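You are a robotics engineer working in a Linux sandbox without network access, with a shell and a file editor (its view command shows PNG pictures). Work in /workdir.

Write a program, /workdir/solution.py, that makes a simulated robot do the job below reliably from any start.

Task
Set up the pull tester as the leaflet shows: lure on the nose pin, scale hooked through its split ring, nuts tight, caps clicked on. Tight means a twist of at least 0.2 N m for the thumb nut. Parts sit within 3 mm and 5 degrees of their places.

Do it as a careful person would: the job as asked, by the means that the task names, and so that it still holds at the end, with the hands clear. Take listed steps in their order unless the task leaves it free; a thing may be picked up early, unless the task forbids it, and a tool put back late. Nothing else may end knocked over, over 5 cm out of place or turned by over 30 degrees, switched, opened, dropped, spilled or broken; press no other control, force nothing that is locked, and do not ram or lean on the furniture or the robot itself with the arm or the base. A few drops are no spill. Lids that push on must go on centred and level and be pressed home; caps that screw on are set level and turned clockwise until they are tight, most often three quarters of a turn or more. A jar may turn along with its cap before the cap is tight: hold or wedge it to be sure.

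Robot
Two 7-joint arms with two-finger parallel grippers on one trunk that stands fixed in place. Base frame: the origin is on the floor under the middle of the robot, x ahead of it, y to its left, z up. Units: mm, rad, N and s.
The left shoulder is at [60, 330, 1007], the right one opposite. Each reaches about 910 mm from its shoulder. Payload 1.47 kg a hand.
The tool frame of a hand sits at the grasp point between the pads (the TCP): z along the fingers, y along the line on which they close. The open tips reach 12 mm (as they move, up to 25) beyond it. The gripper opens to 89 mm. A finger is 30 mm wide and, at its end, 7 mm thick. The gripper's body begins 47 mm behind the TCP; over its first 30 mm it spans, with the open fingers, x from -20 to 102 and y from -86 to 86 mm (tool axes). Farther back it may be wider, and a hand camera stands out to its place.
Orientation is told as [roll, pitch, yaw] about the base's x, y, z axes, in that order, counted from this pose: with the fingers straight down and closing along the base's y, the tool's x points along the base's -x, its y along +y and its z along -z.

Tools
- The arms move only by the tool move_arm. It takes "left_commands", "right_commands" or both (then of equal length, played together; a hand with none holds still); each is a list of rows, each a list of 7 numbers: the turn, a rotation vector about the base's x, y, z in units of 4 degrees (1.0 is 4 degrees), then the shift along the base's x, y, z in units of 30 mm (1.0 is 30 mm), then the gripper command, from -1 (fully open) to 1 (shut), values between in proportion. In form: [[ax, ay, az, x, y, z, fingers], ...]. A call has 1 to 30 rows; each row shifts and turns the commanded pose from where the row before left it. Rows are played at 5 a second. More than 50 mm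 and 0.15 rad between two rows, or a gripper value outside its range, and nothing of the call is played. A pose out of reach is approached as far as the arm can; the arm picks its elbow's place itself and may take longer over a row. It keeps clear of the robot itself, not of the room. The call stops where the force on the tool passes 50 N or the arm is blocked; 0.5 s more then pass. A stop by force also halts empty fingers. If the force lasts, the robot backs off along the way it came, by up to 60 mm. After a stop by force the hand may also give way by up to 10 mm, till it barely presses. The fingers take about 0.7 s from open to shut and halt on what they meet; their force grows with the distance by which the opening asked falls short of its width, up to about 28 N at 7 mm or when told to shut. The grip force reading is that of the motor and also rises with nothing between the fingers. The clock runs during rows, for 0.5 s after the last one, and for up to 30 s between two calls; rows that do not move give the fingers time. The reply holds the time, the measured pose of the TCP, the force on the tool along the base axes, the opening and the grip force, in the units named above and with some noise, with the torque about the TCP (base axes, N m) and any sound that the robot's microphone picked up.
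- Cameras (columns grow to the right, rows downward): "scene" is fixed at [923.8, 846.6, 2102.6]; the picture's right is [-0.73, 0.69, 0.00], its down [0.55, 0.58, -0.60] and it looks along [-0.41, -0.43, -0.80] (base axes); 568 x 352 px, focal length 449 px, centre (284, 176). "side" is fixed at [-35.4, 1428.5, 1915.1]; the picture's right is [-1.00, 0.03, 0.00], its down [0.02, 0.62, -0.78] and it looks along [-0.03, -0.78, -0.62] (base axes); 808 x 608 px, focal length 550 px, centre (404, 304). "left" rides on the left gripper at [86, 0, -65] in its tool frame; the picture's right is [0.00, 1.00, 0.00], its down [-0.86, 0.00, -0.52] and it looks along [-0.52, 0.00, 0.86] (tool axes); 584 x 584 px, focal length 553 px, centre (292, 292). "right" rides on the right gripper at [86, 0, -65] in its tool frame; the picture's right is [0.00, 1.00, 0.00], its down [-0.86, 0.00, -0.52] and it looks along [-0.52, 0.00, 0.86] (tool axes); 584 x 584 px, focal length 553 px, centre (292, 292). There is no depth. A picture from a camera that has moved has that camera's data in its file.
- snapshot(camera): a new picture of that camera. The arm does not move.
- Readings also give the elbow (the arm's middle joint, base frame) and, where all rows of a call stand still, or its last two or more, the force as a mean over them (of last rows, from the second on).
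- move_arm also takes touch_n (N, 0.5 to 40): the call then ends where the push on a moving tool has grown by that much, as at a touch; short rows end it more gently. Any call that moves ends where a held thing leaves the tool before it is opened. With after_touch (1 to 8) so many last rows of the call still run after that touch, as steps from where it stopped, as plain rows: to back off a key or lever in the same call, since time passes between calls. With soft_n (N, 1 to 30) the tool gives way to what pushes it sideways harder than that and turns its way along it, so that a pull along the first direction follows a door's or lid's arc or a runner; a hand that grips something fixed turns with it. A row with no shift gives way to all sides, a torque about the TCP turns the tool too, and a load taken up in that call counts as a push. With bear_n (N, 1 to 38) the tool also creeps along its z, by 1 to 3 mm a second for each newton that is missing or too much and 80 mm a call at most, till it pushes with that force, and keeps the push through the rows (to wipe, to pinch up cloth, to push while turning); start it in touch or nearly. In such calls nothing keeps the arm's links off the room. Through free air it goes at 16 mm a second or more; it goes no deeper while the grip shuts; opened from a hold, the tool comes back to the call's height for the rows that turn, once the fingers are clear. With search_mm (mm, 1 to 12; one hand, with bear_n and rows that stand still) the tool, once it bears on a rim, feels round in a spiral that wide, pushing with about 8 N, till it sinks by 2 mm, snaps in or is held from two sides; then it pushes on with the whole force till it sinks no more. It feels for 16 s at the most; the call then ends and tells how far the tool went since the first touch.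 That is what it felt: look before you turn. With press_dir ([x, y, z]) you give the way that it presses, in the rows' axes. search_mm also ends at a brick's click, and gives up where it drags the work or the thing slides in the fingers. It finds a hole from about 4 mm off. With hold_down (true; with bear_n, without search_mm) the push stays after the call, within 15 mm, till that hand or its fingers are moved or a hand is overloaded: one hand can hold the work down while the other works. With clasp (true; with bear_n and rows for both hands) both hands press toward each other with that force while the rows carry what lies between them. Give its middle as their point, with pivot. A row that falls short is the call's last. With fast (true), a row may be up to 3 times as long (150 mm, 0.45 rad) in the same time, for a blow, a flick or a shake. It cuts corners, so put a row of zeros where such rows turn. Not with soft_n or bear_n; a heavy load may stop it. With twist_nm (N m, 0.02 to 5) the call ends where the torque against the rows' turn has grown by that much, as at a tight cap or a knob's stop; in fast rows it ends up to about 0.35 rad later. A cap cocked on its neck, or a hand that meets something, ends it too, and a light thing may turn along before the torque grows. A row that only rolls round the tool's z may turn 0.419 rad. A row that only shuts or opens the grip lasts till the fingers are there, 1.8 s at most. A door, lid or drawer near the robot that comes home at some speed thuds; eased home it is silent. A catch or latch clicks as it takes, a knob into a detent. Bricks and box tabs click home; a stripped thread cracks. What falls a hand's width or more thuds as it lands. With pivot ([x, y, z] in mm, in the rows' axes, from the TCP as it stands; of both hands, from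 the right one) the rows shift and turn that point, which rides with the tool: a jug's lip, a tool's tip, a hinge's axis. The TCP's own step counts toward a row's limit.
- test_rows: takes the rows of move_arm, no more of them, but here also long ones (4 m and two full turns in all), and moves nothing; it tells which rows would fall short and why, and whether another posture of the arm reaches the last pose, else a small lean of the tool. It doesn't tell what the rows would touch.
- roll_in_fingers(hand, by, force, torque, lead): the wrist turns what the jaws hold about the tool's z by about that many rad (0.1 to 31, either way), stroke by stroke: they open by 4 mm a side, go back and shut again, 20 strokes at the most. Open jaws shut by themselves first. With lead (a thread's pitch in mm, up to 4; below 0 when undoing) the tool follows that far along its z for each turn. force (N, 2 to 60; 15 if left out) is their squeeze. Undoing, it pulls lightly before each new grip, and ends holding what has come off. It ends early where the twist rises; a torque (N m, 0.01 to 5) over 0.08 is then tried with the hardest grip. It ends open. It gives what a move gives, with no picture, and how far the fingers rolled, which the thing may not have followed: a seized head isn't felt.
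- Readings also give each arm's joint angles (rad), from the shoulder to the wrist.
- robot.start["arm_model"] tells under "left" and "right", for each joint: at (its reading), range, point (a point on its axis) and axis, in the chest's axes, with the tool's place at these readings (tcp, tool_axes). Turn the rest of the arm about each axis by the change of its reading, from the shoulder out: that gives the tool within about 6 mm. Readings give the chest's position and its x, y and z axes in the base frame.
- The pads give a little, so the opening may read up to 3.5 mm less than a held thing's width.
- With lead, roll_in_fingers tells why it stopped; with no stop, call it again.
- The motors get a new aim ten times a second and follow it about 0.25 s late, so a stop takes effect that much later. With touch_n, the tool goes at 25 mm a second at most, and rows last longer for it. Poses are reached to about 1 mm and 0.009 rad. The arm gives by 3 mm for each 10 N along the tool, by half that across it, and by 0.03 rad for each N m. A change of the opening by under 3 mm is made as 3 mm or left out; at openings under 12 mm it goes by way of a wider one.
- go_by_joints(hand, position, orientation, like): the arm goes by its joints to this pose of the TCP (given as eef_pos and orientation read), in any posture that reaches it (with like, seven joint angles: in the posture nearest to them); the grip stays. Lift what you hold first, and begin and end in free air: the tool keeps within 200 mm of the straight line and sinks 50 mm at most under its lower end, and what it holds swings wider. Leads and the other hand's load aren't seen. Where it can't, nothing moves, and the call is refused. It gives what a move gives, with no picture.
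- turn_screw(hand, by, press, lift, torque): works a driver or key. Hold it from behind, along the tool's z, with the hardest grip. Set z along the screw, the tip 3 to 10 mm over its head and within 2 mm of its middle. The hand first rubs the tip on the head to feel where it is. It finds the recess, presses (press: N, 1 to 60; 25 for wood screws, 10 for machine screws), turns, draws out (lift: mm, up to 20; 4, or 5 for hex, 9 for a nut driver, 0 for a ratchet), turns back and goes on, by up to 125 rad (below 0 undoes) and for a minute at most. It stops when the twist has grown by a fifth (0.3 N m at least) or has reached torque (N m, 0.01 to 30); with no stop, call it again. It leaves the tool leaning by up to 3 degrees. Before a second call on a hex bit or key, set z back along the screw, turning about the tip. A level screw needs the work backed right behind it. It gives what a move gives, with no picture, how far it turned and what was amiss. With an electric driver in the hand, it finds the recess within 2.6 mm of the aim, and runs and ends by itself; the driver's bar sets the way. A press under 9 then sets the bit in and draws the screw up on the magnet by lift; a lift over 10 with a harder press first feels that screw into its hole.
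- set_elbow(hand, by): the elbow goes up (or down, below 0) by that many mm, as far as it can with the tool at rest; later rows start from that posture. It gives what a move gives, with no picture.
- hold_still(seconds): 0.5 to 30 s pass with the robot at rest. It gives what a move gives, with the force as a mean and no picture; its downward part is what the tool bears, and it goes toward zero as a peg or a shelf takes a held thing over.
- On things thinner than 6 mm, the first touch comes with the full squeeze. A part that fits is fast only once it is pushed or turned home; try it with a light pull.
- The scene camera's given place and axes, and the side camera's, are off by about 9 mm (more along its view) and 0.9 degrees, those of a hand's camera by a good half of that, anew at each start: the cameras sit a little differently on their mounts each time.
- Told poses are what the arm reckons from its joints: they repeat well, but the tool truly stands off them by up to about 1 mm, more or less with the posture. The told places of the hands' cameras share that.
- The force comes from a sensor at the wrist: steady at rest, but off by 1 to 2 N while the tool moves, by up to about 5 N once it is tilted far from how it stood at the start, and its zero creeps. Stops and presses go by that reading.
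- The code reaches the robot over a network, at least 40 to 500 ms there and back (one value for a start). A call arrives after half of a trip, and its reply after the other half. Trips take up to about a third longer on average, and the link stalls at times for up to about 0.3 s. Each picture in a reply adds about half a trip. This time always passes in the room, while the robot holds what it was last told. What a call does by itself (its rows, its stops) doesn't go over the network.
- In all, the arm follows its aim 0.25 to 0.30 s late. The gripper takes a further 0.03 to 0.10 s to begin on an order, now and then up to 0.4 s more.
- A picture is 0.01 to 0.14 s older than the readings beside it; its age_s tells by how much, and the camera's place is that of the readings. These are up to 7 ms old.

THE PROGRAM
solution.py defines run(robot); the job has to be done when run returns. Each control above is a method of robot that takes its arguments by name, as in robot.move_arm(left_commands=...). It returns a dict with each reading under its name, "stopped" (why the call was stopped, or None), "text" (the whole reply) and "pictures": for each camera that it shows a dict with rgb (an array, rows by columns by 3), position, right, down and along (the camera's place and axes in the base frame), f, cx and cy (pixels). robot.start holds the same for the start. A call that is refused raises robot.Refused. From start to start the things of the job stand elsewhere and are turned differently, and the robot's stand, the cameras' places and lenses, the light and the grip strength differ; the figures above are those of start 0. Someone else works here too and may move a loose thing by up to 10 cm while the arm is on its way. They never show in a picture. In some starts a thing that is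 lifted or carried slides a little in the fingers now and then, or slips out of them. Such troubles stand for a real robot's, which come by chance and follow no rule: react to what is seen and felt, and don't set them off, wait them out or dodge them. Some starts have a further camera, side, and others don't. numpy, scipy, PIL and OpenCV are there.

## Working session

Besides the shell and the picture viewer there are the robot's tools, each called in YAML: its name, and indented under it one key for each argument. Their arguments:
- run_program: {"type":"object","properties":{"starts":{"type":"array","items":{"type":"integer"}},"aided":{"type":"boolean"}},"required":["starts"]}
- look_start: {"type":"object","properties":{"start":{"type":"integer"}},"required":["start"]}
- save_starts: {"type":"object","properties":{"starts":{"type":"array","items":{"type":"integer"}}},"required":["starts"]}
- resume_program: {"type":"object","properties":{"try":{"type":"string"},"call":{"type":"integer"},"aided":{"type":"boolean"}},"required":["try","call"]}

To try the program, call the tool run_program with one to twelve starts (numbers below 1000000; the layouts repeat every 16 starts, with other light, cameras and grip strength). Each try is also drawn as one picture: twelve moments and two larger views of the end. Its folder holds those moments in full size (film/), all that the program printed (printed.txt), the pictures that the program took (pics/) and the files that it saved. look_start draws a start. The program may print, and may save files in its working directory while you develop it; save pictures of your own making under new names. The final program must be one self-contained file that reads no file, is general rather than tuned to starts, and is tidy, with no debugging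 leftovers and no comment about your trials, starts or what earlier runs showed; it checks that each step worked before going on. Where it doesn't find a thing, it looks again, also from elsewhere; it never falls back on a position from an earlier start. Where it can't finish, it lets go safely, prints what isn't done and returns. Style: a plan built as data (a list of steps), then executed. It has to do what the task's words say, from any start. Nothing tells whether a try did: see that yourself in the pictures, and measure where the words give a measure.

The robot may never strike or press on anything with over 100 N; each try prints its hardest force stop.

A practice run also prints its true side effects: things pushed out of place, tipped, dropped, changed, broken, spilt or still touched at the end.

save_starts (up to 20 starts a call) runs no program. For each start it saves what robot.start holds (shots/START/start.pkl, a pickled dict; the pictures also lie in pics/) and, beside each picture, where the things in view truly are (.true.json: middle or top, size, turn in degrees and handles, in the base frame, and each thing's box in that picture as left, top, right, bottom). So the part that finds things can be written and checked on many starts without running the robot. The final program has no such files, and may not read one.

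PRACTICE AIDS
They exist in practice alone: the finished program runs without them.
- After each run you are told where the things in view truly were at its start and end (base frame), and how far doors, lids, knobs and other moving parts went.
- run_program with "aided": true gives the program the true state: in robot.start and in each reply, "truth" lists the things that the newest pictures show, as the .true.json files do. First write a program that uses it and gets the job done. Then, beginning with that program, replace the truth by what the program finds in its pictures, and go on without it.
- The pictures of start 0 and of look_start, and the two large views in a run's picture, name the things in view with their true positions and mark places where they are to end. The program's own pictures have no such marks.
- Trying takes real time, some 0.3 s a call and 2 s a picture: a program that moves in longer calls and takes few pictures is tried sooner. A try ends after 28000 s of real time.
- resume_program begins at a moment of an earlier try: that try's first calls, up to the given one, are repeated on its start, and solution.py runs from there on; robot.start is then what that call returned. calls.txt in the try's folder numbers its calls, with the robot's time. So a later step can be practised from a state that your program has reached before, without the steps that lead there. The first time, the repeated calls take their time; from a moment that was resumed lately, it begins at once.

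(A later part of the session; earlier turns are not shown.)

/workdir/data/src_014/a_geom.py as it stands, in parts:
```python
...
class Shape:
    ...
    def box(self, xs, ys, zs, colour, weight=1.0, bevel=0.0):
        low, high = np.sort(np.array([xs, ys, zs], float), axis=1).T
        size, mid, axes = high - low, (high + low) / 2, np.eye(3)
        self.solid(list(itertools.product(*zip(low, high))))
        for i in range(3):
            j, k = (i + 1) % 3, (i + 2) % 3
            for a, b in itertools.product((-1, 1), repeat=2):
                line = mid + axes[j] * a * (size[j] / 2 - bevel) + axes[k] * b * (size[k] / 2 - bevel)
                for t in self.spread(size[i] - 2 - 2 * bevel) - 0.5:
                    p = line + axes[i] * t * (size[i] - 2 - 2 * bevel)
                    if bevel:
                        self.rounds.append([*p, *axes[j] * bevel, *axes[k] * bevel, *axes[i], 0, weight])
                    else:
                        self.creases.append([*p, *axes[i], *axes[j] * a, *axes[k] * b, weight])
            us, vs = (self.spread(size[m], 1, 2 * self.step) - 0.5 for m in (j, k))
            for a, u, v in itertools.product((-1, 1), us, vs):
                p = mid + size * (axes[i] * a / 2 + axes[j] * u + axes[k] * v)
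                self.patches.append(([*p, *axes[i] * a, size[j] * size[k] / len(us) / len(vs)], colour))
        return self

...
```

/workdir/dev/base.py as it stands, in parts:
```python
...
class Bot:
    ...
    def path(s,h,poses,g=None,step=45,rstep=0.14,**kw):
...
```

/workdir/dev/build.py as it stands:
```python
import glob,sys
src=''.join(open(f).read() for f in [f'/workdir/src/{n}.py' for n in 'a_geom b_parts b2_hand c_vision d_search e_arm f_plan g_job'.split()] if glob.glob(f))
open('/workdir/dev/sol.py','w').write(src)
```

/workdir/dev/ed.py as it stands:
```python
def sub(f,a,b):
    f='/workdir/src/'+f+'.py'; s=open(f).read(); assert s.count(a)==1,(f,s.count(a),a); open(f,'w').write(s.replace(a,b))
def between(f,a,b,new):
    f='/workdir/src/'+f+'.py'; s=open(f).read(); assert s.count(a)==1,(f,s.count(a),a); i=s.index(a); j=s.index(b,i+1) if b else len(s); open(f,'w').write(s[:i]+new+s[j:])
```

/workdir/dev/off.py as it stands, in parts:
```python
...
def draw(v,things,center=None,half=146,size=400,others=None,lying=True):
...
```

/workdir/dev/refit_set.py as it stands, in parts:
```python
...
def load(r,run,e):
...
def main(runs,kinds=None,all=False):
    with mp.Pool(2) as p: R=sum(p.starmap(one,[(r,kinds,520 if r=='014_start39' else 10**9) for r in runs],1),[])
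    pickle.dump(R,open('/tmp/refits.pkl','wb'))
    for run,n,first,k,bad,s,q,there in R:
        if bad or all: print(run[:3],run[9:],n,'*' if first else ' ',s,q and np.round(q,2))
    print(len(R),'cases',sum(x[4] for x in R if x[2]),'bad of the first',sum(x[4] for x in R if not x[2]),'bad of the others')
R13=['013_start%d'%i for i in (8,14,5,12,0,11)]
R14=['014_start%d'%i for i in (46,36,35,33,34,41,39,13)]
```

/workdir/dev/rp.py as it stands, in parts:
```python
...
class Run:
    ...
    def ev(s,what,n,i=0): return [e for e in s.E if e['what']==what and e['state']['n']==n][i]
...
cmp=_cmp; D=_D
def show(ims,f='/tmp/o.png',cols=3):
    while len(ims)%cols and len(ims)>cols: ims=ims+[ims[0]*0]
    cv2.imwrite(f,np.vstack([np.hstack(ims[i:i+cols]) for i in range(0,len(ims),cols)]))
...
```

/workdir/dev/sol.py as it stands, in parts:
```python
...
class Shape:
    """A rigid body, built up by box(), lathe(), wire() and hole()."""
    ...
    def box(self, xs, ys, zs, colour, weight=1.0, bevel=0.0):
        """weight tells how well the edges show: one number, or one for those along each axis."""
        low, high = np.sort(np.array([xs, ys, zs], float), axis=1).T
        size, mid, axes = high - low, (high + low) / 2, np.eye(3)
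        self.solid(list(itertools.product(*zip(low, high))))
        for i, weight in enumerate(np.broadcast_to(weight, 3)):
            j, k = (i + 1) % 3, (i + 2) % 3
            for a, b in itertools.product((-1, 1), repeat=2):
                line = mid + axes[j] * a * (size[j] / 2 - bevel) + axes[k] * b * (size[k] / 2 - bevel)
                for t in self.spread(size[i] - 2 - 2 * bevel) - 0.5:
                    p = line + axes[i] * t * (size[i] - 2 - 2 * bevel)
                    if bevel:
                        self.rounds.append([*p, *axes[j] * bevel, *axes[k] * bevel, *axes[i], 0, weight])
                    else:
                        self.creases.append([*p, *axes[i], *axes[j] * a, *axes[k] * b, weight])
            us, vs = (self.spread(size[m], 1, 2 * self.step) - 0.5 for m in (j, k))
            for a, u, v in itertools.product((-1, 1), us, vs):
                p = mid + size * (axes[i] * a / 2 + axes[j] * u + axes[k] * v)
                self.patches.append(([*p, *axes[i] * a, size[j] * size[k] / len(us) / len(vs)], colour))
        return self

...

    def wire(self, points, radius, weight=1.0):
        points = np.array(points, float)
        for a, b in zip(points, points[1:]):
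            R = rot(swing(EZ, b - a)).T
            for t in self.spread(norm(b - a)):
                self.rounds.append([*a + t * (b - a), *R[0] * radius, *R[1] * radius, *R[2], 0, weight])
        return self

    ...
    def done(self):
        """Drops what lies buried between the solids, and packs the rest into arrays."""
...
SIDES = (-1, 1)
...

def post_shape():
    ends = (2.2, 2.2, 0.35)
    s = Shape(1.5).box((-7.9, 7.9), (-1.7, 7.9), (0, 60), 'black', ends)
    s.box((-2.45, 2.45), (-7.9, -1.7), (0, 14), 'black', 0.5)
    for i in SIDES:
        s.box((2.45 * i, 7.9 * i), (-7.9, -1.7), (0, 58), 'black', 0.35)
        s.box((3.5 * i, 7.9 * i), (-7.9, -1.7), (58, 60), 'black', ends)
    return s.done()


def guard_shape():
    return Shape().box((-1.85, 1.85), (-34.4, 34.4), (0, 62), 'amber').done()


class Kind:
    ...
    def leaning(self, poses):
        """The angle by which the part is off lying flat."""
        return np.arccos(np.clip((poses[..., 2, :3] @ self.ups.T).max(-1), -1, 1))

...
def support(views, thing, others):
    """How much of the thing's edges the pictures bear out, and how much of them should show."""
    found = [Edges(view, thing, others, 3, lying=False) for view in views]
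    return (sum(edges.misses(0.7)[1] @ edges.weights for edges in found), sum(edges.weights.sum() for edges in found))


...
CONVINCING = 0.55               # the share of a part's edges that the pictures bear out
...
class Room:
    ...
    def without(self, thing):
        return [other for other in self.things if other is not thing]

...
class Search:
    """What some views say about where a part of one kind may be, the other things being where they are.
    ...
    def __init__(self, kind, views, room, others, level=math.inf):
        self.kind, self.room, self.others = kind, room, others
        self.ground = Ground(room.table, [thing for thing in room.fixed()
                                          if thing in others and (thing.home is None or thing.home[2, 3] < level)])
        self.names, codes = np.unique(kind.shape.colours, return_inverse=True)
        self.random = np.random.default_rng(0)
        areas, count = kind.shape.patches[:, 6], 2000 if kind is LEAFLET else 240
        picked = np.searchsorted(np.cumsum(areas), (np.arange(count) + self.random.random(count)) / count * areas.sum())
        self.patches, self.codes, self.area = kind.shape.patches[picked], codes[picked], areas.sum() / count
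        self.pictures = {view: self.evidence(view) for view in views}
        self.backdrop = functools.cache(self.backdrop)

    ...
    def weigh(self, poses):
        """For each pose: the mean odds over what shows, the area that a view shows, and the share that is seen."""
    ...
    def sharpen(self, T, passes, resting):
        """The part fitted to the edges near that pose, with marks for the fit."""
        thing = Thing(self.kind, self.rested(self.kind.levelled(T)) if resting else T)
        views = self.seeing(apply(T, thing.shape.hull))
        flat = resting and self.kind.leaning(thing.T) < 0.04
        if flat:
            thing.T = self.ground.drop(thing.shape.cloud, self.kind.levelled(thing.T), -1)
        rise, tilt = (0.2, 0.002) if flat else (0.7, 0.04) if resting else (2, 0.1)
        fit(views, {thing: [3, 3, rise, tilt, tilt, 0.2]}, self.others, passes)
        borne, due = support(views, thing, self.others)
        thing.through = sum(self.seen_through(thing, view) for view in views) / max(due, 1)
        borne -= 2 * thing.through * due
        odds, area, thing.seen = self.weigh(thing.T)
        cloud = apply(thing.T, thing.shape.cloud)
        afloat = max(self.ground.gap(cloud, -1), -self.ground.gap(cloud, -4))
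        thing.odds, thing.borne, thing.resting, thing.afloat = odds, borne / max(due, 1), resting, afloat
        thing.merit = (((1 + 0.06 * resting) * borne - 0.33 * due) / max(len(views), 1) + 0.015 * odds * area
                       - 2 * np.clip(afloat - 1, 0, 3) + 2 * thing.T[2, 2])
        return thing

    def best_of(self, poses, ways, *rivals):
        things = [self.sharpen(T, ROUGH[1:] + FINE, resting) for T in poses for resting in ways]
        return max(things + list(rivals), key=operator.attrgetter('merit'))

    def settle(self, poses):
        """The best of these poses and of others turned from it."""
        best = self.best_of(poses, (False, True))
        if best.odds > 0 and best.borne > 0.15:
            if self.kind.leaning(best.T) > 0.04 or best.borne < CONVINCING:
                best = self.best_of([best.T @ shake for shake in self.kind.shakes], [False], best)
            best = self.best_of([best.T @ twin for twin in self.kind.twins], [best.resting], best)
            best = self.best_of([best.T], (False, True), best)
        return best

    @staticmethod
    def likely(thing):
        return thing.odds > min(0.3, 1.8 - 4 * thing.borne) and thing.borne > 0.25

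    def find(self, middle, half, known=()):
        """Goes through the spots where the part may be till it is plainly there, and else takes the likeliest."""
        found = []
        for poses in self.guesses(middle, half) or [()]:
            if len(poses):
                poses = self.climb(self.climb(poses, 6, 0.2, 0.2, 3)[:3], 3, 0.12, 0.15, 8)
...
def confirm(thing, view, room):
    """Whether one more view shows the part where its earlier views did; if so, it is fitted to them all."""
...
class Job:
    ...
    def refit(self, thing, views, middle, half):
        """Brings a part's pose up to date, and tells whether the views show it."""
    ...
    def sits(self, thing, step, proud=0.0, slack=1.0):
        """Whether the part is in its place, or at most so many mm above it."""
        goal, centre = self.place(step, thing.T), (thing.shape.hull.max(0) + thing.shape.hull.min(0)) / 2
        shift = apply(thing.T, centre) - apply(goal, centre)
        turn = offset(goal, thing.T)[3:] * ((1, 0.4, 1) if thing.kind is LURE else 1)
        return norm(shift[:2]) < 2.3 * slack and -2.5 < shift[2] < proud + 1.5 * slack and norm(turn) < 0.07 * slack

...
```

View /tmp/o.png

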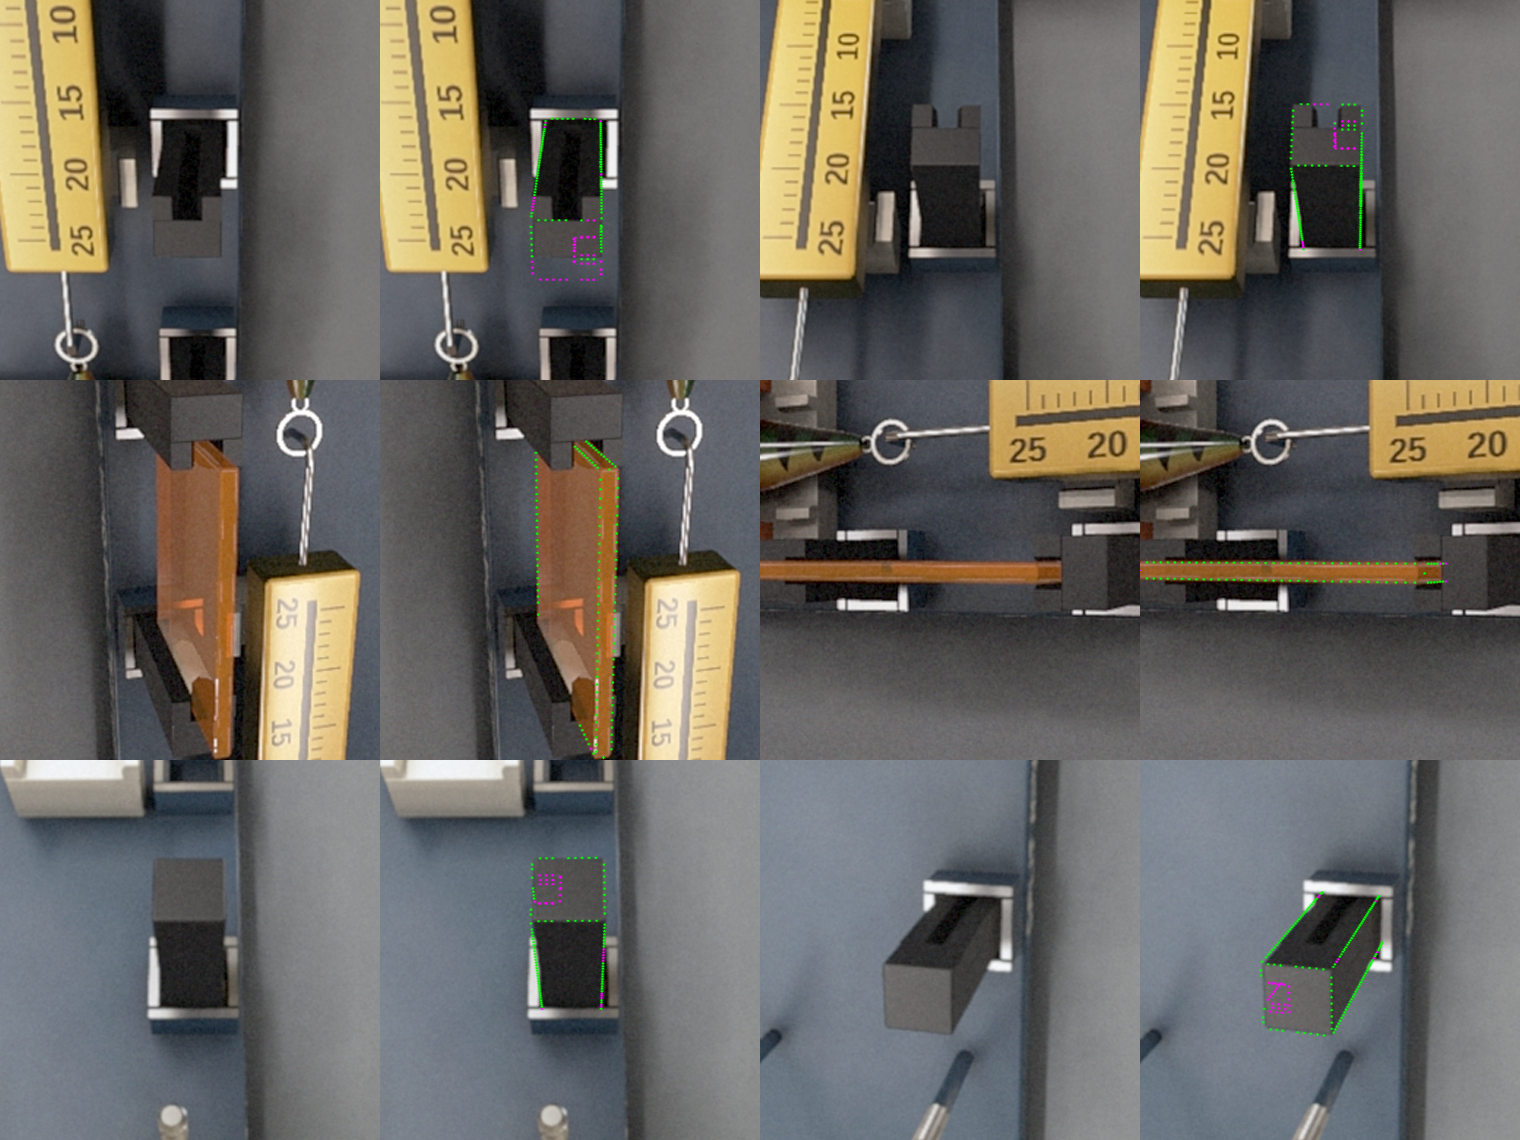

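```bash
cd /workdir; ./dev/x 300 <<'EOF'
from refit_set import load
o=Search.sharpen
def sh(s,T,p,rest):
    t=o(s,T,p,rest); print(int(rest),'m %.0f b %.2f af %.1f'%(t.merit,t.borne,t.afloat),cmp(t)[8:]); return t
Search.sharpen=sh
ob=Search.best_of
def bo(s,P,w,*r):
    if len(P)>12: Search.sharpen=o
    t=ob(s,P,w,*r); Search.sharpen=sh; print('->',t.merit.round(),len(P)); return t
Search.best_of=bo
for run,n in (('014_start36',988),('014_start13',215)):
    r=Run(run,n+2); e=r.ev('refit',n); j,V=load(r,run,e); t=j.room.things[e['thing']]; print(cmp(t)); j.refit(t,V,*e['args'])
EOF
```

```text
post at [670.2  79.  796.6] tilt 0.5 /0 err [0.2 1.  2.6] dyaw 180 BAD
0 m -25 b -0.09 af -2.1 [679.3  74.1 778.3] tilt 83.2 /0 err [  9.3  -3.9 -15.7] dyaw -77 BAD
1 m -25 b -0.10 af -0.1 [678.7  72.8 797.8] tilt 68.4 /0 err [ 8.7 -5.2  3.8] dyaw -78 BAD
0 m -28 b -0.07 af 2.3 [679.1  71.9 780.3] tilt 74.4 /0 err [  9.1  -6.1 -13.7] dyaw -83 BAD
1 m -31 b -0.09 af 0.1 [679.1  70.6 785.1] tilt 90.0 /0 err [ 9.1 -7.4 -8.9] dyaw -79 BAD
0 m -24 b -0.02 af 0.4 [677.9  67.  775.2] tilt 83.9 /0 err [  7.9 -11.  -18.8] dyaw -155 BAD
1 m -27 b -0.03 af 0.0 [676.9  68.3 785. ] tilt 90.0 /0 err [ 6.9 -9.7 -9. ] dyaw 113 BAD
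0 m 25 b 0.40 af -2.1 [670.2  80.  798.9] tilt 1.1 /0 err [0.2 2.  4.9] dyaw 180 BAD
1 m 23 b 0.37 af 0.6 [670.3  77.6 793.9] tilt 0.1 /0 err [ 0.3 -0.4 -0.1] dyaw 179 BAD
-> 25.0 4
-> 30.0 23
0 m 24 b 0.45 af 4.0 [670.2  79.6 798.7] tilt 1.5 /0 err [0.2 1.6 4.7] dyaw -0 BAD
0 m 21 b 0.40 af 3.9 [670.2  80.  799. ] tilt 1.2 /0 err [0.2 2.  5. ] dyaw 90 BAD
0 m 25 b 0.40 af -0.5 [670.2  80.  799. ] tilt 1.2 /0 err [0.2 2.  5. ] dyaw 180 BAD
0 m 27 b 0.52 af 2.4 [670.2  80.  799. ] tilt 178.9 /0 err [0.2 2.  5. ] dyaw 90 BAD
0 m 27 b 0.49 af -1.9 [670.2  80.1 798.8] tilt 178.8 /0 err [0.2 2.1 4.8] dyaw 180 BAD
0 m 27 b 0.54 af 3.9 [670.2  80.  799. ] tilt 178.8 /0 err [0.2 2.  5. ] dyaw -90 BAD
0 m 16 b 0.46 af 4.3 [670.2  79.4 799.1] tilt 177.8 /0 err [0.2 1.4 5.1] dyaw -0 BAD
-> 30.0 7
0 m 30 b 0.41 af -2.0 [670.2  80.  798.9] tilt 1.1 /0 err [0.2 2.  4.9] dyaw -90 BAD
1 m 3 b 0.22 af -0.3 [669.9  81.1 806.8] tilt 0.3 /0 err [-0.1  3.1 12.8] dyaw -89 BAD
-> 30.0 1
post at [669.1   0.6 791.9] tilt 0.6 /180 err [ 0.1 -1.4 -2.1] dyaw 0 BAD
0 m 1 b 0.20 af 0.1 [667.8  -0.6 794.4] tilt 7.8 /180 err [-1.2 -2.6  0.4] dyaw 0 BAD
1 m 5 b 0.22 af -0.2 [668.   -0.1 794.5] tilt 5.1 /180 err [-1.  -2.1  0.5] dyaw 0 BAD
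0 m 6 b 0.25 af 0.6 [666.9   2.1 793.5] tilt 176.6 /180 err [-2.1  0.1 -0.5] dyaw 0
1 m -18 b 0.11 af -0.3 [666.9   1.9 806. ] tilt 170.1 /180 err [-2.1 -0.1 12. ] dyaw 0 BAD
0 m -36 b -0.13 af 2.1 [662.   -7.  773.6] tilt 76.9 /180 err [ -7.   -9.  -20.4] dyaw 0 BAD
1 m -44 b -0.10 af -0.1 [662.3  -6.3 784.1] tilt 90.0 /180 err [-6.7 -8.3 -9.9] dyaw 0 BAD
0 m 34 b 0.48 af 0.5 [669.1   1.1 793.3] tilt 0.4 /180 err [ 0.1 -0.9 -0.7] dyaw 0 BAD
1 m 38 b 0.47 af 0.3 [669.3   1.1 793.4] tilt 0.1 /180 err [ 0.3 -0.9 -0.6] dyaw 0 BAD
-> 38.0 4
-> 38.0 23
1 m 39 b 0.48 af 0.3 [669.3   1.2 793.4] tilt 0.1 /180 err [ 0.3 -0.8 -0.6] dyaw 0 BAD
1 m 33 b 0.44 af 0.3 [669.3   1.2 793.4] tilt 0.1 /180 err [ 0.3 -0.8 -0.6] dyaw 0 BAD
1 m 38 b 0.46 af 0.3 [669.2   1.1 793.4] tilt 0.0 /180 err [ 0.2 -0.9 -0.6] dyaw 0 BAD
1 m 34 b 0.56 af 0.3 [669.3   1.2 793.4] tilt 179.9 /180 err [ 0.3 -0.8 -0.6] dyaw 0
1 m 37 b 0.57 af 0.3 [669.2   1.1 793.4] tilt 180.0 /180 err [ 0.2 -0.9 -0.6] dyaw 0
1 m 37 b 0.59 af 0.3 [669.2   1.1 793.4] tilt 179.9 /180 err [ 0.2 -0.9 -0.6] dyaw 0
1 m 38 b 0.61 af 0.3 [669.3   1.2 793.4] tilt 179.9 /180 err [ 0.3 -0.8 -0.6] dyaw 0
-> 39.0 7
0 m 37 b 0.48 af 0.5 [669.1   1.  793.3] tilt 0.7 /180 err [ 0.1 -1.  -0.7] dyaw 0 BAD
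1 m 39 b 0.48 af 0.3 [669.3   1.2 793.4] tilt 0.1 /180 err [ 0.3 -0.8 -0.6] dyaw 0 BAD
-> 39.0 1
```

```bash
cd /workdir; cat > /tmp/e2.py <<'EOF'
import sys; sys.path.insert(0,'/workdir/dev')
from ed import *
sub('a_geom','''        """weight tells how well the edges show: one number, or one for those along each axis."""
''','')
sub('a_geom','for i, weight in enumerate(np.broadcast_to(weight, 3)):','for i in range(3):')
sub('a_geom','''    def wire(self''','''    def stress(self, where, weight):
        self.creases = [[*crease[:-1], weight] if where(crease) else crease for crease in self.creases]

    def wire(self''')
between('b_parts','def post_shape','def guard_shape','''def post_shape():
    s = Shape(1.5).box((-7.9, 7.9), (-1.7, 7.9), (0, 60), 'black', 0.4)
    s.box((-2.45, 2.45), (-7.9, -1.7), (0, 14), 'black', 0.4)
    for i in SIDES:
        s.box((2.45 * i, 7.9 * i), (-7.9, -1.7), (0, 58), 'black', 0.4)
        s.box((3.5 * i, 7.9 * i), (-7.9, -1.7), (58, 60), 'black', 0.4)
    s.stress(lambda p: abs(p[2] - 30) > 29.9, 2.2)      # its ends tell best which way the groove faces
    return s.done()


''')
between('d_search','    def settle','    @staticmethod','''    def settle(self, poses):
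        """The best of these poses and of others turned from it."""
        pair = [self.best_of(poses, [resting]) for resting in (False, True)]
        best = self.best_of([], [], *pair)
        if best.odds > 0 and best.borne > 0.15:
            if self.kind.leaning(best.T) > 0.04 or best.borne < CONVINCING:
                pair[0] = self.best_of([best.T @ shake for shake in self.kind.shakes], [False], pair[0])
            for thing in pair:
                best = self.best_of([thing.T @ twin for twin in self.kind.twins], [thing.resting], thing, best)
            best = self.best_of([best.T], (False, True), best)
        return best

''')
sub('d_search','''        return thing.odds > min(0.3, 1.8 - 4 * thing.borne) and thing.borne > 0.25
''','''        return thing.odds > min(0.3, 1.8 - 4 * thing.borne) and thing.borne > self.least
''')
sub('d_search','''    @staticmethod
    def likely(thing):''','''    def likely(self, thing):''')
sub('d_search','''        self.random = np.random.default_rng(0)
        areas''','''        self.least = 0.42 if 'black' in self.names else 0.27        # shadows pass for black
        self.random = np.random.default_rng(0)
        areas''')
sub('g_job','-2.5 < shift[2] < proud','-4 < shift[2] < proud')
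EOF
python3 /tmp/e2.py; python3 dev/build.py; cd dev; time timeout 575 python3 -c "
from refit_set import *
main(R14+R13,['post','pivot cap'])" | cut -c1-150; cd ..; ./dev/x 300 <<'EOF'
R=pickle.load(open('/tmp/refits.pkl','rb'))
for k in sorted({x[3] for x in R}):
    Q=np.array([x[6] for x in R if x[3]==k and x[6] and not x[4]])
    print(k,len(Q),'odds',np.sort(Q[:,0])[:3],'borne',np.sort(Q[:,1])[:10],'through',np.sort(Q[:,2])[-3:],'afloat',np.sort(Q[:,3])[-3:])
EOF
```

```text
014 46 469 * pivot cap at [ 645.1 -104.9  759.2] tilt 102.0 /90 err [168.1  21.1  10.2] dyaw 0 BAD [0.56 0.61 0.   1.75]
014 13 120 * post at [622.  -19.7 762.4] tilt 87.3 /90 err [-1.  -4.7  4.4] dyaw 0 BAD [1.64 0.47 0.   3.65]
013 8 140   post at [575.6  40.5 780.7] tilt 1.8 /0 err [0.6 0.5 0.7] dyaw 92 BAD [1.88 0.53 0.   0.2 ]
013 8 413   post at [631.2  63.4 765.7] tilt 76.4 /90 err [ 41.2 -12.6   7.7] dyaw 0 BAD [1.37 0.49 0.   0.16]
013 14 166   post at [574.   41.2 780.1] tilt 0.0 /0 err [-1.   1.2  0.1] dyaw -179 BAD [1.6  0.73 0.   0.04]
013 14 225   post at [596.6 -52.9 783.4] tilt 158.8 /90 err [19.6 -2.9 25.4] dyaw 0 BAD [1.75 0.46 0.   1.23]
167 cases 2 bad of the first 4 bad of the others
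pivot cap 31 odds [0.99 1.38 1.39] borne [0.58 0.59 0.6  0.6  0.6  0.6  0.61 0.62 0.65 0.67] through [0. 0. 0.] afloat [0.77 0.8  0.97]
post 106 odds [0.81 1.1  1.25] borne [0.52 0.53 0.54 0.54 0.55 0.56 0.57 0.57 0.57 0.57] through [0. 0. 0.] afloat [15.01 15.3  15.52]
real	3m33.728s
user	6m46.972s
sys	0m6.489s
```

```bash
cd /workdir; ./dev/x 300 <<'EOF'
from refit_set import load
ims=[]
for run,n,i in (('014_start46',469,0),('014_start13',120,0),('013_start8',140,1),('013_start14',166,1)):
    r=Run(run,n+2); e=r.ev('refit',n,i); j,V=load(r,run,e); t=j.room.things[e['thing']]; j.refit(t,V,*e['args']); print(len(V),cmp(t))
    for v in V[-2:]: ims+=[draw(v,[],t.middle,110,330),draw(v,[t],t.middle,110,330,others=j.room.things)]
show(ims,cols=4)
EOF
```

```text
3 pivot cap at [ 645.1 -104.9  759.2] tilt 102.0 /90 err [168.1  21.1  10.2] dyaw 0 BAD
2 post at [622.  -19.7 762.4] tilt 87.3 /90 err [-1.  -4.7  4.4] dyaw 0 BAD
2 post at [575.5  40.2 780.4] tilt 1.7 /0 err [0.5 0.2 0.4] dyaw 92 BAD
2 guard at [ 569.2 -104.8  780.5] tilt 0.1 /0 err [-0.8  0.2 -0.5] dyaw -0
```

View /tmp/o.png

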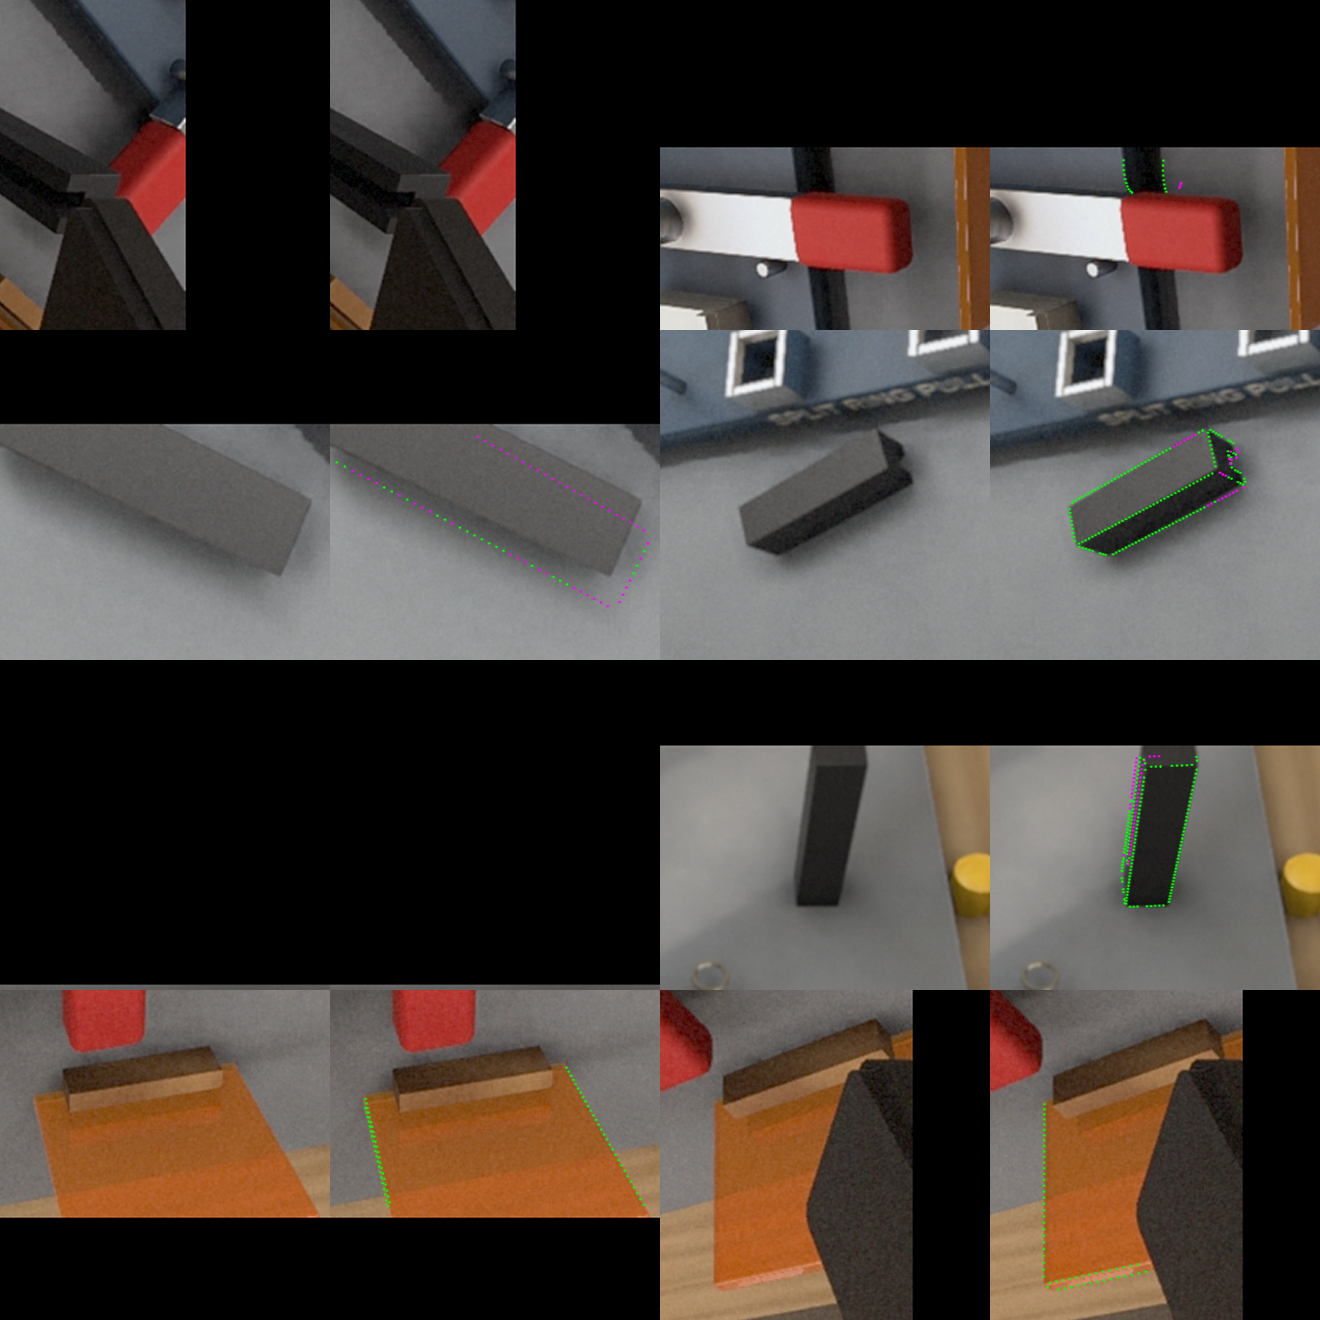

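```bash
cd /workdir; python3 - <<'EOF'
import sys; sys.path.insert(0,'/workdir/dev')
from ed import *
sub('d_search','borne / max(due, 1), resting','borne / max(due, 40), resting')
EOF
python3 dev/build.py; grep -n "confirm False" runs/014_*/mylog.txt | cut -c1-120;  grep -B3 -A3 "confirm False" runs/014_start34/mylog.txt | cut -c1-150 | head -40; ./dev/x 300 <<'EOF'
ims=[]
r=Run('014_start34',230)
for e in r.E:
    if e['what']=='confirm' and e['state']['things'][e['thing']][0]=='bridge':
        e,j,V,t=r.load('confirm',e['state']['n']); t.views=V[:-1]; v=V[-1]; ok=confirm(t,v,j.room); O=j.room.without(t)
        print(e['state']['n'],ok,support([v],t,O),Search(t.kind,[v],j.room,O).weigh(t.T),cmp(t))
        ims.append(draw(v,[t],None,292,450,others=O))
show(ims,cols=4)
EOF
```

```text
runs/014_start13/mylog.txt:31:110 252s 85c  confirm False [ 0.4  0.1 -0.1]
runs/014_start34/mylog.txt:34:127 263s 78c  confirm False [ 0.1 -0.1  0. ]
runs/014_start34/mylog.txt:42:152 316s 95c  confirm False [-0.1 -0.3  0.4]
runs/014_start34/mylog.txt:50:177 370s 112c  confirm False [-0.3 -0.4  0.3]
runs/014_start35/mylog.txt:18:64 127s 57c  confirm False [ 0.1 -0.  -0. ]
runs/014_start35/mylog.txt:106:544 1009s 156c  confirm False [-0.1  0.   0. ]
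runs/014_start39/mylog.txt:326:1073 1870s 484c  confirm False [ 0.1 -0.2  0.1]
runs/014_start39/mylog.txt:337:1098 1907s 498c   confirm False [ 0.  -0.2 -0.1]
runs/014_start46/mylog.txt:133:744 1643s 339c  confirm False [ 0.5 -0.8 -1. ]
runs/014_start46/mylog.txt:137:757 1678s 355c  confirm False [-0.2 -0.4  0.5]
116 234s 67c  ===== bridge
123 246s 69c  refit bridge at [574.  416.7 750.5] tilt 90.0 /90 err [ 0.  -0.3 -0.5] dyaw 0 moved 0.3
123 246s 77c  carry left w 26.2 lean -30>60 tip [-31.5  -0.8  13.1] via [528.   7. 783.] tilt 90
127 263s 78c  confirm False [ 0.1 -0.1  0. ]
127 263s 78c  SETBACK the bridge is no longer where it was
136 277s 80c  refit bridge at [574.  416.6 750.2] tilt 90.1 /90 err [-0.  -0.4 -0.8] dyaw 0 moved 0.3
136 277s 80c   ===== lure
--
142 287s 83c   sits? off [ 0.6 -1.1 -0.2] [-0.1 -0.9  0.8]
148 297s 85c  refit bridge at [574.  416.6 750.1] tilt 90.0 /90 err [-0.  -0.4 -0.9] dyaw 0 moved 0.2
148 297s 94c  carry left w 26.2 lean -30>60 tip [22.9 -4.2 13.1] via [552.  93. 783.] tilt 90
152 316s 95c  confirm False [-0.1 -0.3  0.4]
152 316s 95c  SETBACK the bridge is no longer where it was
161 331s 98c  refit bridge at [573.9 416.6 750.3] tilt 90.1 /90 err [-0.1 -0.4 -0.7] dyaw 0 moved 0.3
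161 331s 98c   ===== lure
--
167 342s 100c   sits? off [ 0.6 -1.  -0.3] [-0.  -0.7  0.8]
173 352s 103c  refit bridge at [573.9 416.5 750.4] tilt 90.0 /90 err [-0.1 -0.5 -0.6] dyaw 0 moved 0.0
173 352s 111c  carry left w 26.2 lean -30>60 tip [31.5  0.8 13.1] via [552.  63. 783.] tilt 90
177 370s 112c  confirm False [-0.3 -0.4  0.3]
177 370s 112c  SETBACK the bridge is no longer where it was
186 384s 114c  refit bridge at [574.  416.6 750.5] tilt 90.0 /90 err [-0.  -0.4 -0.5] dyaw 0 moved 0.7
186 384s 114c   ===== lure
127 False (np.float64(111.02170038570556), np.float64(160.9)) (np.float64(-0.5677321841052891), np.float64(1408.8439021473687), np.float64(1.0)) bridge at [574.1 416.6 750.5] tilt 90.1 /90 err [ 0.1 -0.4 -0.5] dyaw 0
152 False (np.float64(111.18345681811454), np.float64(160.9)) (np.float64(-0.8993908322210873), np.float64(1370.4138026129299), np.float64(1.0)) bridge at [573.9 416.3 750.5] tilt 90.2 /90 err [-0.1 -0.7 -0.5] dyaw 0
177 False (np.float64(115.66401977510654), np.float64(160.9)) (np.float64(-0.5679164685487678), np.float64(1365.7675726008383), np.float64(1.0)) bridge at [573.6 416.1 750.7] tilt 90.1 /90 err [-0.4 -0.9 -0.3] dyaw 0
203 True (np.float64(97.24399239609433), np.float64(141.0)) (np.float64(1.8228150176862543), np.float64(1616.8438573212381), np.float64(1.0)) bridge at [573.8 416.2 750.1] tilt 90.1 /90 err [-0.2 -0.8 -0.9] dyaw 0
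229 True (np.float64(128.0895877083867), np.float64(178.0)) (np.float64(0.3706466305772424), np.float64(1691.620150074656), np.float64(0.8966666670516134)) bridge at [530.7  78.9 782.2] tilt 90.1 /90 err [-0.3 -0.1 -0.8] dyaw 0
```

View /tmp/o.png

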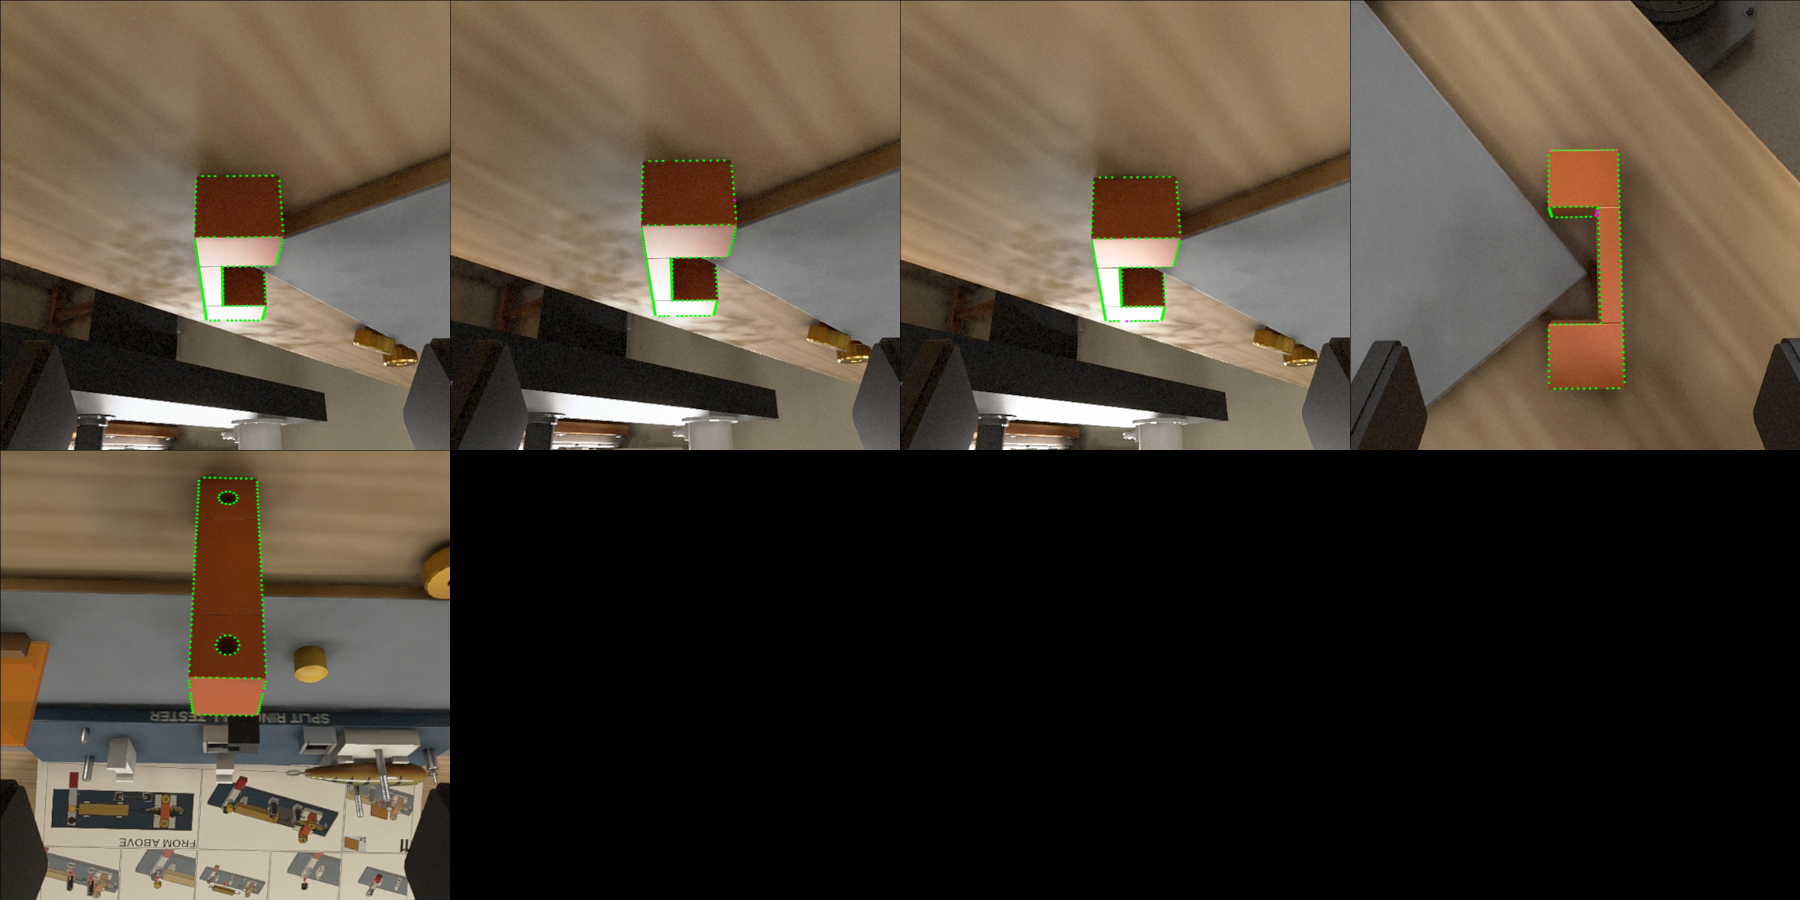

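```bash
cd /workdir; cat dev/exp_nut.py; ls runs; grep -l "exp\|twist" runs/00*/printed.txt | head; for r in 014_start33 014_start46; do awk '$1>=270 && $1<=293' runs/$r/mycalls.txt | cut -c1-175; done | tail -26
```

```text
np.set_printoptions(precision=2, suppress=True, linewidth=200)
def run(robot):
    rd=dict(robot.start); arm=Arm(robot,'left',rd); arm.opening=34.5
    p1,p2,R=np.array([784.5,98.8,0]),np.array([785.9,101.5,0]),rot(-1.833*EZ)
    c=np.append(np.linalg.solve((np.eye(3)-R)[:2,:2],(p2-R@p1)[:2]),0)
    T0=pose((784.5,98.8,834.3),Rotation.from_euler('xyz',[0,0.524,-2.618]).as_matrix()@DOWN)
    def at(a): return turned(T0,-a*EZ,c)
    def ang(): return wrap(-2.618-rd['left_orientation'][2]-1)+1
    def arc(b,step,**k):
        a=ang(); n=max(1,math.ceil(abs(b-a)/step)); st=[]; T=arm.T
        for x in np.linspace(a,b,n+1)[1:]:
            U=at(x); st.append((rotvec(U[:3,:3]@T[:3,:3].T),U[:3,3]-T[:3,3])); T=U
        return arm.play(st,**k)
    def yaw():
        t=robot.snapshot(camera='left').get('truth') or []
        return [(x['yaw'],x['centre']) for x in t if x['name']=='thumb nut' and x['centre'][2]>790],[x['yaw'] for x in t if 'cradle' in x['name']]
    def say(*a): print(rd['time'],*a,'a %.2f'%ang(),'M',rd['left_ft_torque'],'F',rd['left_contact_force'],'w',rd['left_gripper_width'],(rd['stopped'] or '')[:50],flush=True)
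    print(yaw())
    for k in range(2):
        arc(0,.13); arm.fingers(0); say('grip')
        for i in range(1,13): arc(i*.1,.05); say('  turn')
        arm.fingers(34.5); say('open',yaw())
    for tq,step in((.25,.05),(.3,.1),(.4,.1),(.5,.1)):
        arc(0,.13); arm.fingers(0); arc(1.8,step,twist_nm=tq); say('twist',tq); arm.stay(4); say('  held')
        arm.fingers(34.5); say('open',yaw())
    for step in(.23,.31):
        arc(0,step,fast=True); say('fast back',step); arc(1.8,step,fast=True,touch_n=None) if 0 else arc(1.8,step,fast=True); say('fast forth',step)
002_start1
003_start1
004_start1
005_start5
006_start5
007_start21
007_start5
007_start7
007_start8
008_start5
009_start0
009_start1
009_start10
009_start2
009_start3
009_start4
009_start6
009_start7
009_start8
009_start9
010_start0
011_start0
011_start11
011_start13
011_start8
012_start0
013_start0
013_start11
013_start12
013_start14
013_start5
013_start8
014_start13
014_start33
014_start34
014_start35
014_start36
014_start39
014_start41
014_start46
runs/008_start5/printed.txt
292 554.6 mo l n1  [784.5, 148.8, 834.3] [-0.005, 0.347, -2.616] F[-0.3, -0.4, 0.1] M[0.18, -0.08, -0.01] w25.6 27.8 
293 558.5 mo l n10 {'twist_nm': 0.42} [786.0, 151.8, 834.5] [0.0, 0.35, 2.098] F[0.6, -0.2, 0.2] M[0.16, 0.02, 0.06] w25.6 27.9 
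270 606.8 mo l n1  [737.3, 149.3, 832.1] [0.002, 0.0, -1.052] F[0.0, 0.3, -0.1] M[-0.04, 0.01, 0.01] w25.1 27.3 
271 610.2 mo l n17 {'twist_nm': 0.21} [736.8, 150.6, 831.2] [0.0, 0.0, 2.119] F[1.1, 0.0, -0.2] M[0.03, 0.11, -0.17] w24.8 28.0 stopped in row 12 (left hand): the torque grew 
272 611.5 mo l n1  [736.8, 150.6, 831.2] [0.0, 0.0, 2.121] F[0.6, 0.1, -0.3] M[-0.01, 0.08, 0.0] w34.0 0.1 
273 614.8 mo l n11  [737.1, 150.3, 828.9] [-0.002, -0.002, -1.04] F[0.4, -0.1, -0.2] M[0.04, 0.05, 0.0] w34.0 0.1 
274 616.2 mo l n1  [737.1, 150.2, 829.2] [-0.004, -0.002, -1.044] F[-0.7, -0.2, 0.7] M[0.07, 0.11, 0.0] w24.8 27.7 
275 623.0 mo l n17 {'twist_nm': 0.42} [737.2, 150.1, 828.7] [0.007, -0.002, 0.257] F[-2.0, 2.2, -0.1] M[0.02, 0.04, -0.04] w25.1 27.6 
276 624.4 mo l n1  [737.7, 149.5, 828.9] [0.007, -0.002, 0.265] F[0.1, 0.2, -0.1] M[-0.03, 0.0, 0.0] w34.0 0.1 
277 628.8 mo l n17  [736.7, 150.8, 828.1] [-0.002, 0.004, -1.051] F[0.1, 0.2, -0.1] M[-0.02, 0.02, 0.01] w34.0 0.1 
278 630.0 mo l n1  [737.0, 150.4, 828.8] [-0.002, 0.004, -1.051] F[0.1, 0.0, -0.1] M[0.01, 0.01, 0.0] w34.0 0.0 
279 631.1 mo l n1  [737.0, 150.4, 828.8] [-0.002, 0.002, -1.051] F[0.1, 0.0, -0.3] M[0.01, 0.0, 0.0] w34.0 0.0 
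280 632.3 mo l n1  [737.0, 150.4, 828.9] [-0.002, 0.002, -1.051] F[0.1, 0.2, -0.3] M[-0.02, 0.01, 0.0] w34.0 0.0 
281 633.9 mo l n1  [736.9, 150.3, 828.9] [-0.002, 0.002, -1.053] F[-0.9, 0.1, 0.3] M[0.05, 0.04, -0.04] w24.8 28.0 
282 636.1 mo l n1  [737.0, 150.2, 828.8] [-0.002, 0.006, -1.115] F[-1.1, 2.6, 0.4] M[0.01, -0.05, 0.21] w24.8 27.8 
283 637.3 mo l n1  [737.3, 149.5, 828.7] [0.0, -0.001, -1.21] F[-0.7, 2.6, -0.3] M[0.06, -0.08, 0.18] w25.7 28.0 
284 638.6 mo l n1  [737.4, 149.0, 828.7] [0.0, -0.001, -1.277] F[2.0, 0.3, -0.6] M[-0.02, 0.08, 0.25] w25.7 27.4 
285 639.7 mo l n1  [737.1, 149.9, 828.7] [-0.002, -0.002, -1.363] F[0.6, -0.6, -2.4] M[0.01, -0.01, 0.18] w26.1 27.9 
286 640.9 mo l n1  [737.1, 150.3, 828.9] [-0.002, 0.0, -1.435] F[-0.5, 0.3, -3.1] M[0.0, -0.04, 0.14] w26.1 28.0 
287 642.1 mo l n1  [737.0, 150.1, 829.0] [0.005, 0.0, -1.519] F[0.6, -0.3, -5.9] M[-0.02, 0.0, 0.08] w25.7 28.0 
288 643.3 mo l n1  [737.2, 149.9, 829.1] [-0.008, 0.0, -1.593] F[-3.0, 0.1, -5.5] M[0.04, 0.01, 0.03] w25.7 28.7 
289 644.7 mo l n1  [737.0, 149.0, 829.2] [0.002, 0.002, -1.672] F[-2.2, -0.6, -3.9] M[-0.06, 0.23, -0.01] w24.8 27.9 
290 645.9 mo l n1  [737.0, 149.8, 829.1] [0.002, -0.009, -1.74] F[-2.5, -1.8, -4.8] M[-0.08, 0.06, 0.21] w24.8 28.1 
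291 648.9 mo l n1  [737.0, 150.8, 829.3] [0.002, -0.009, -1.742] F[0.5, 0.5, 0.0] M[-0.07, 0.05, 0.01] w34.6 0.0 
292 651.3 mo l n3  [737.7, 150.9, 831.7] [0.005, 0.007, -1.054] F[0.3, 0.1, -0.3] M[0.0, 0.04, 0.0] w34.6 0.0 
293 653.3 mo l n1  [737.7, 151.0, 831.5] [0.005, 0.007, -1.054] F[0.2, 0.2, -0.1] M[-0.01, 0.02, 0.0] w34.6 0.1 
```

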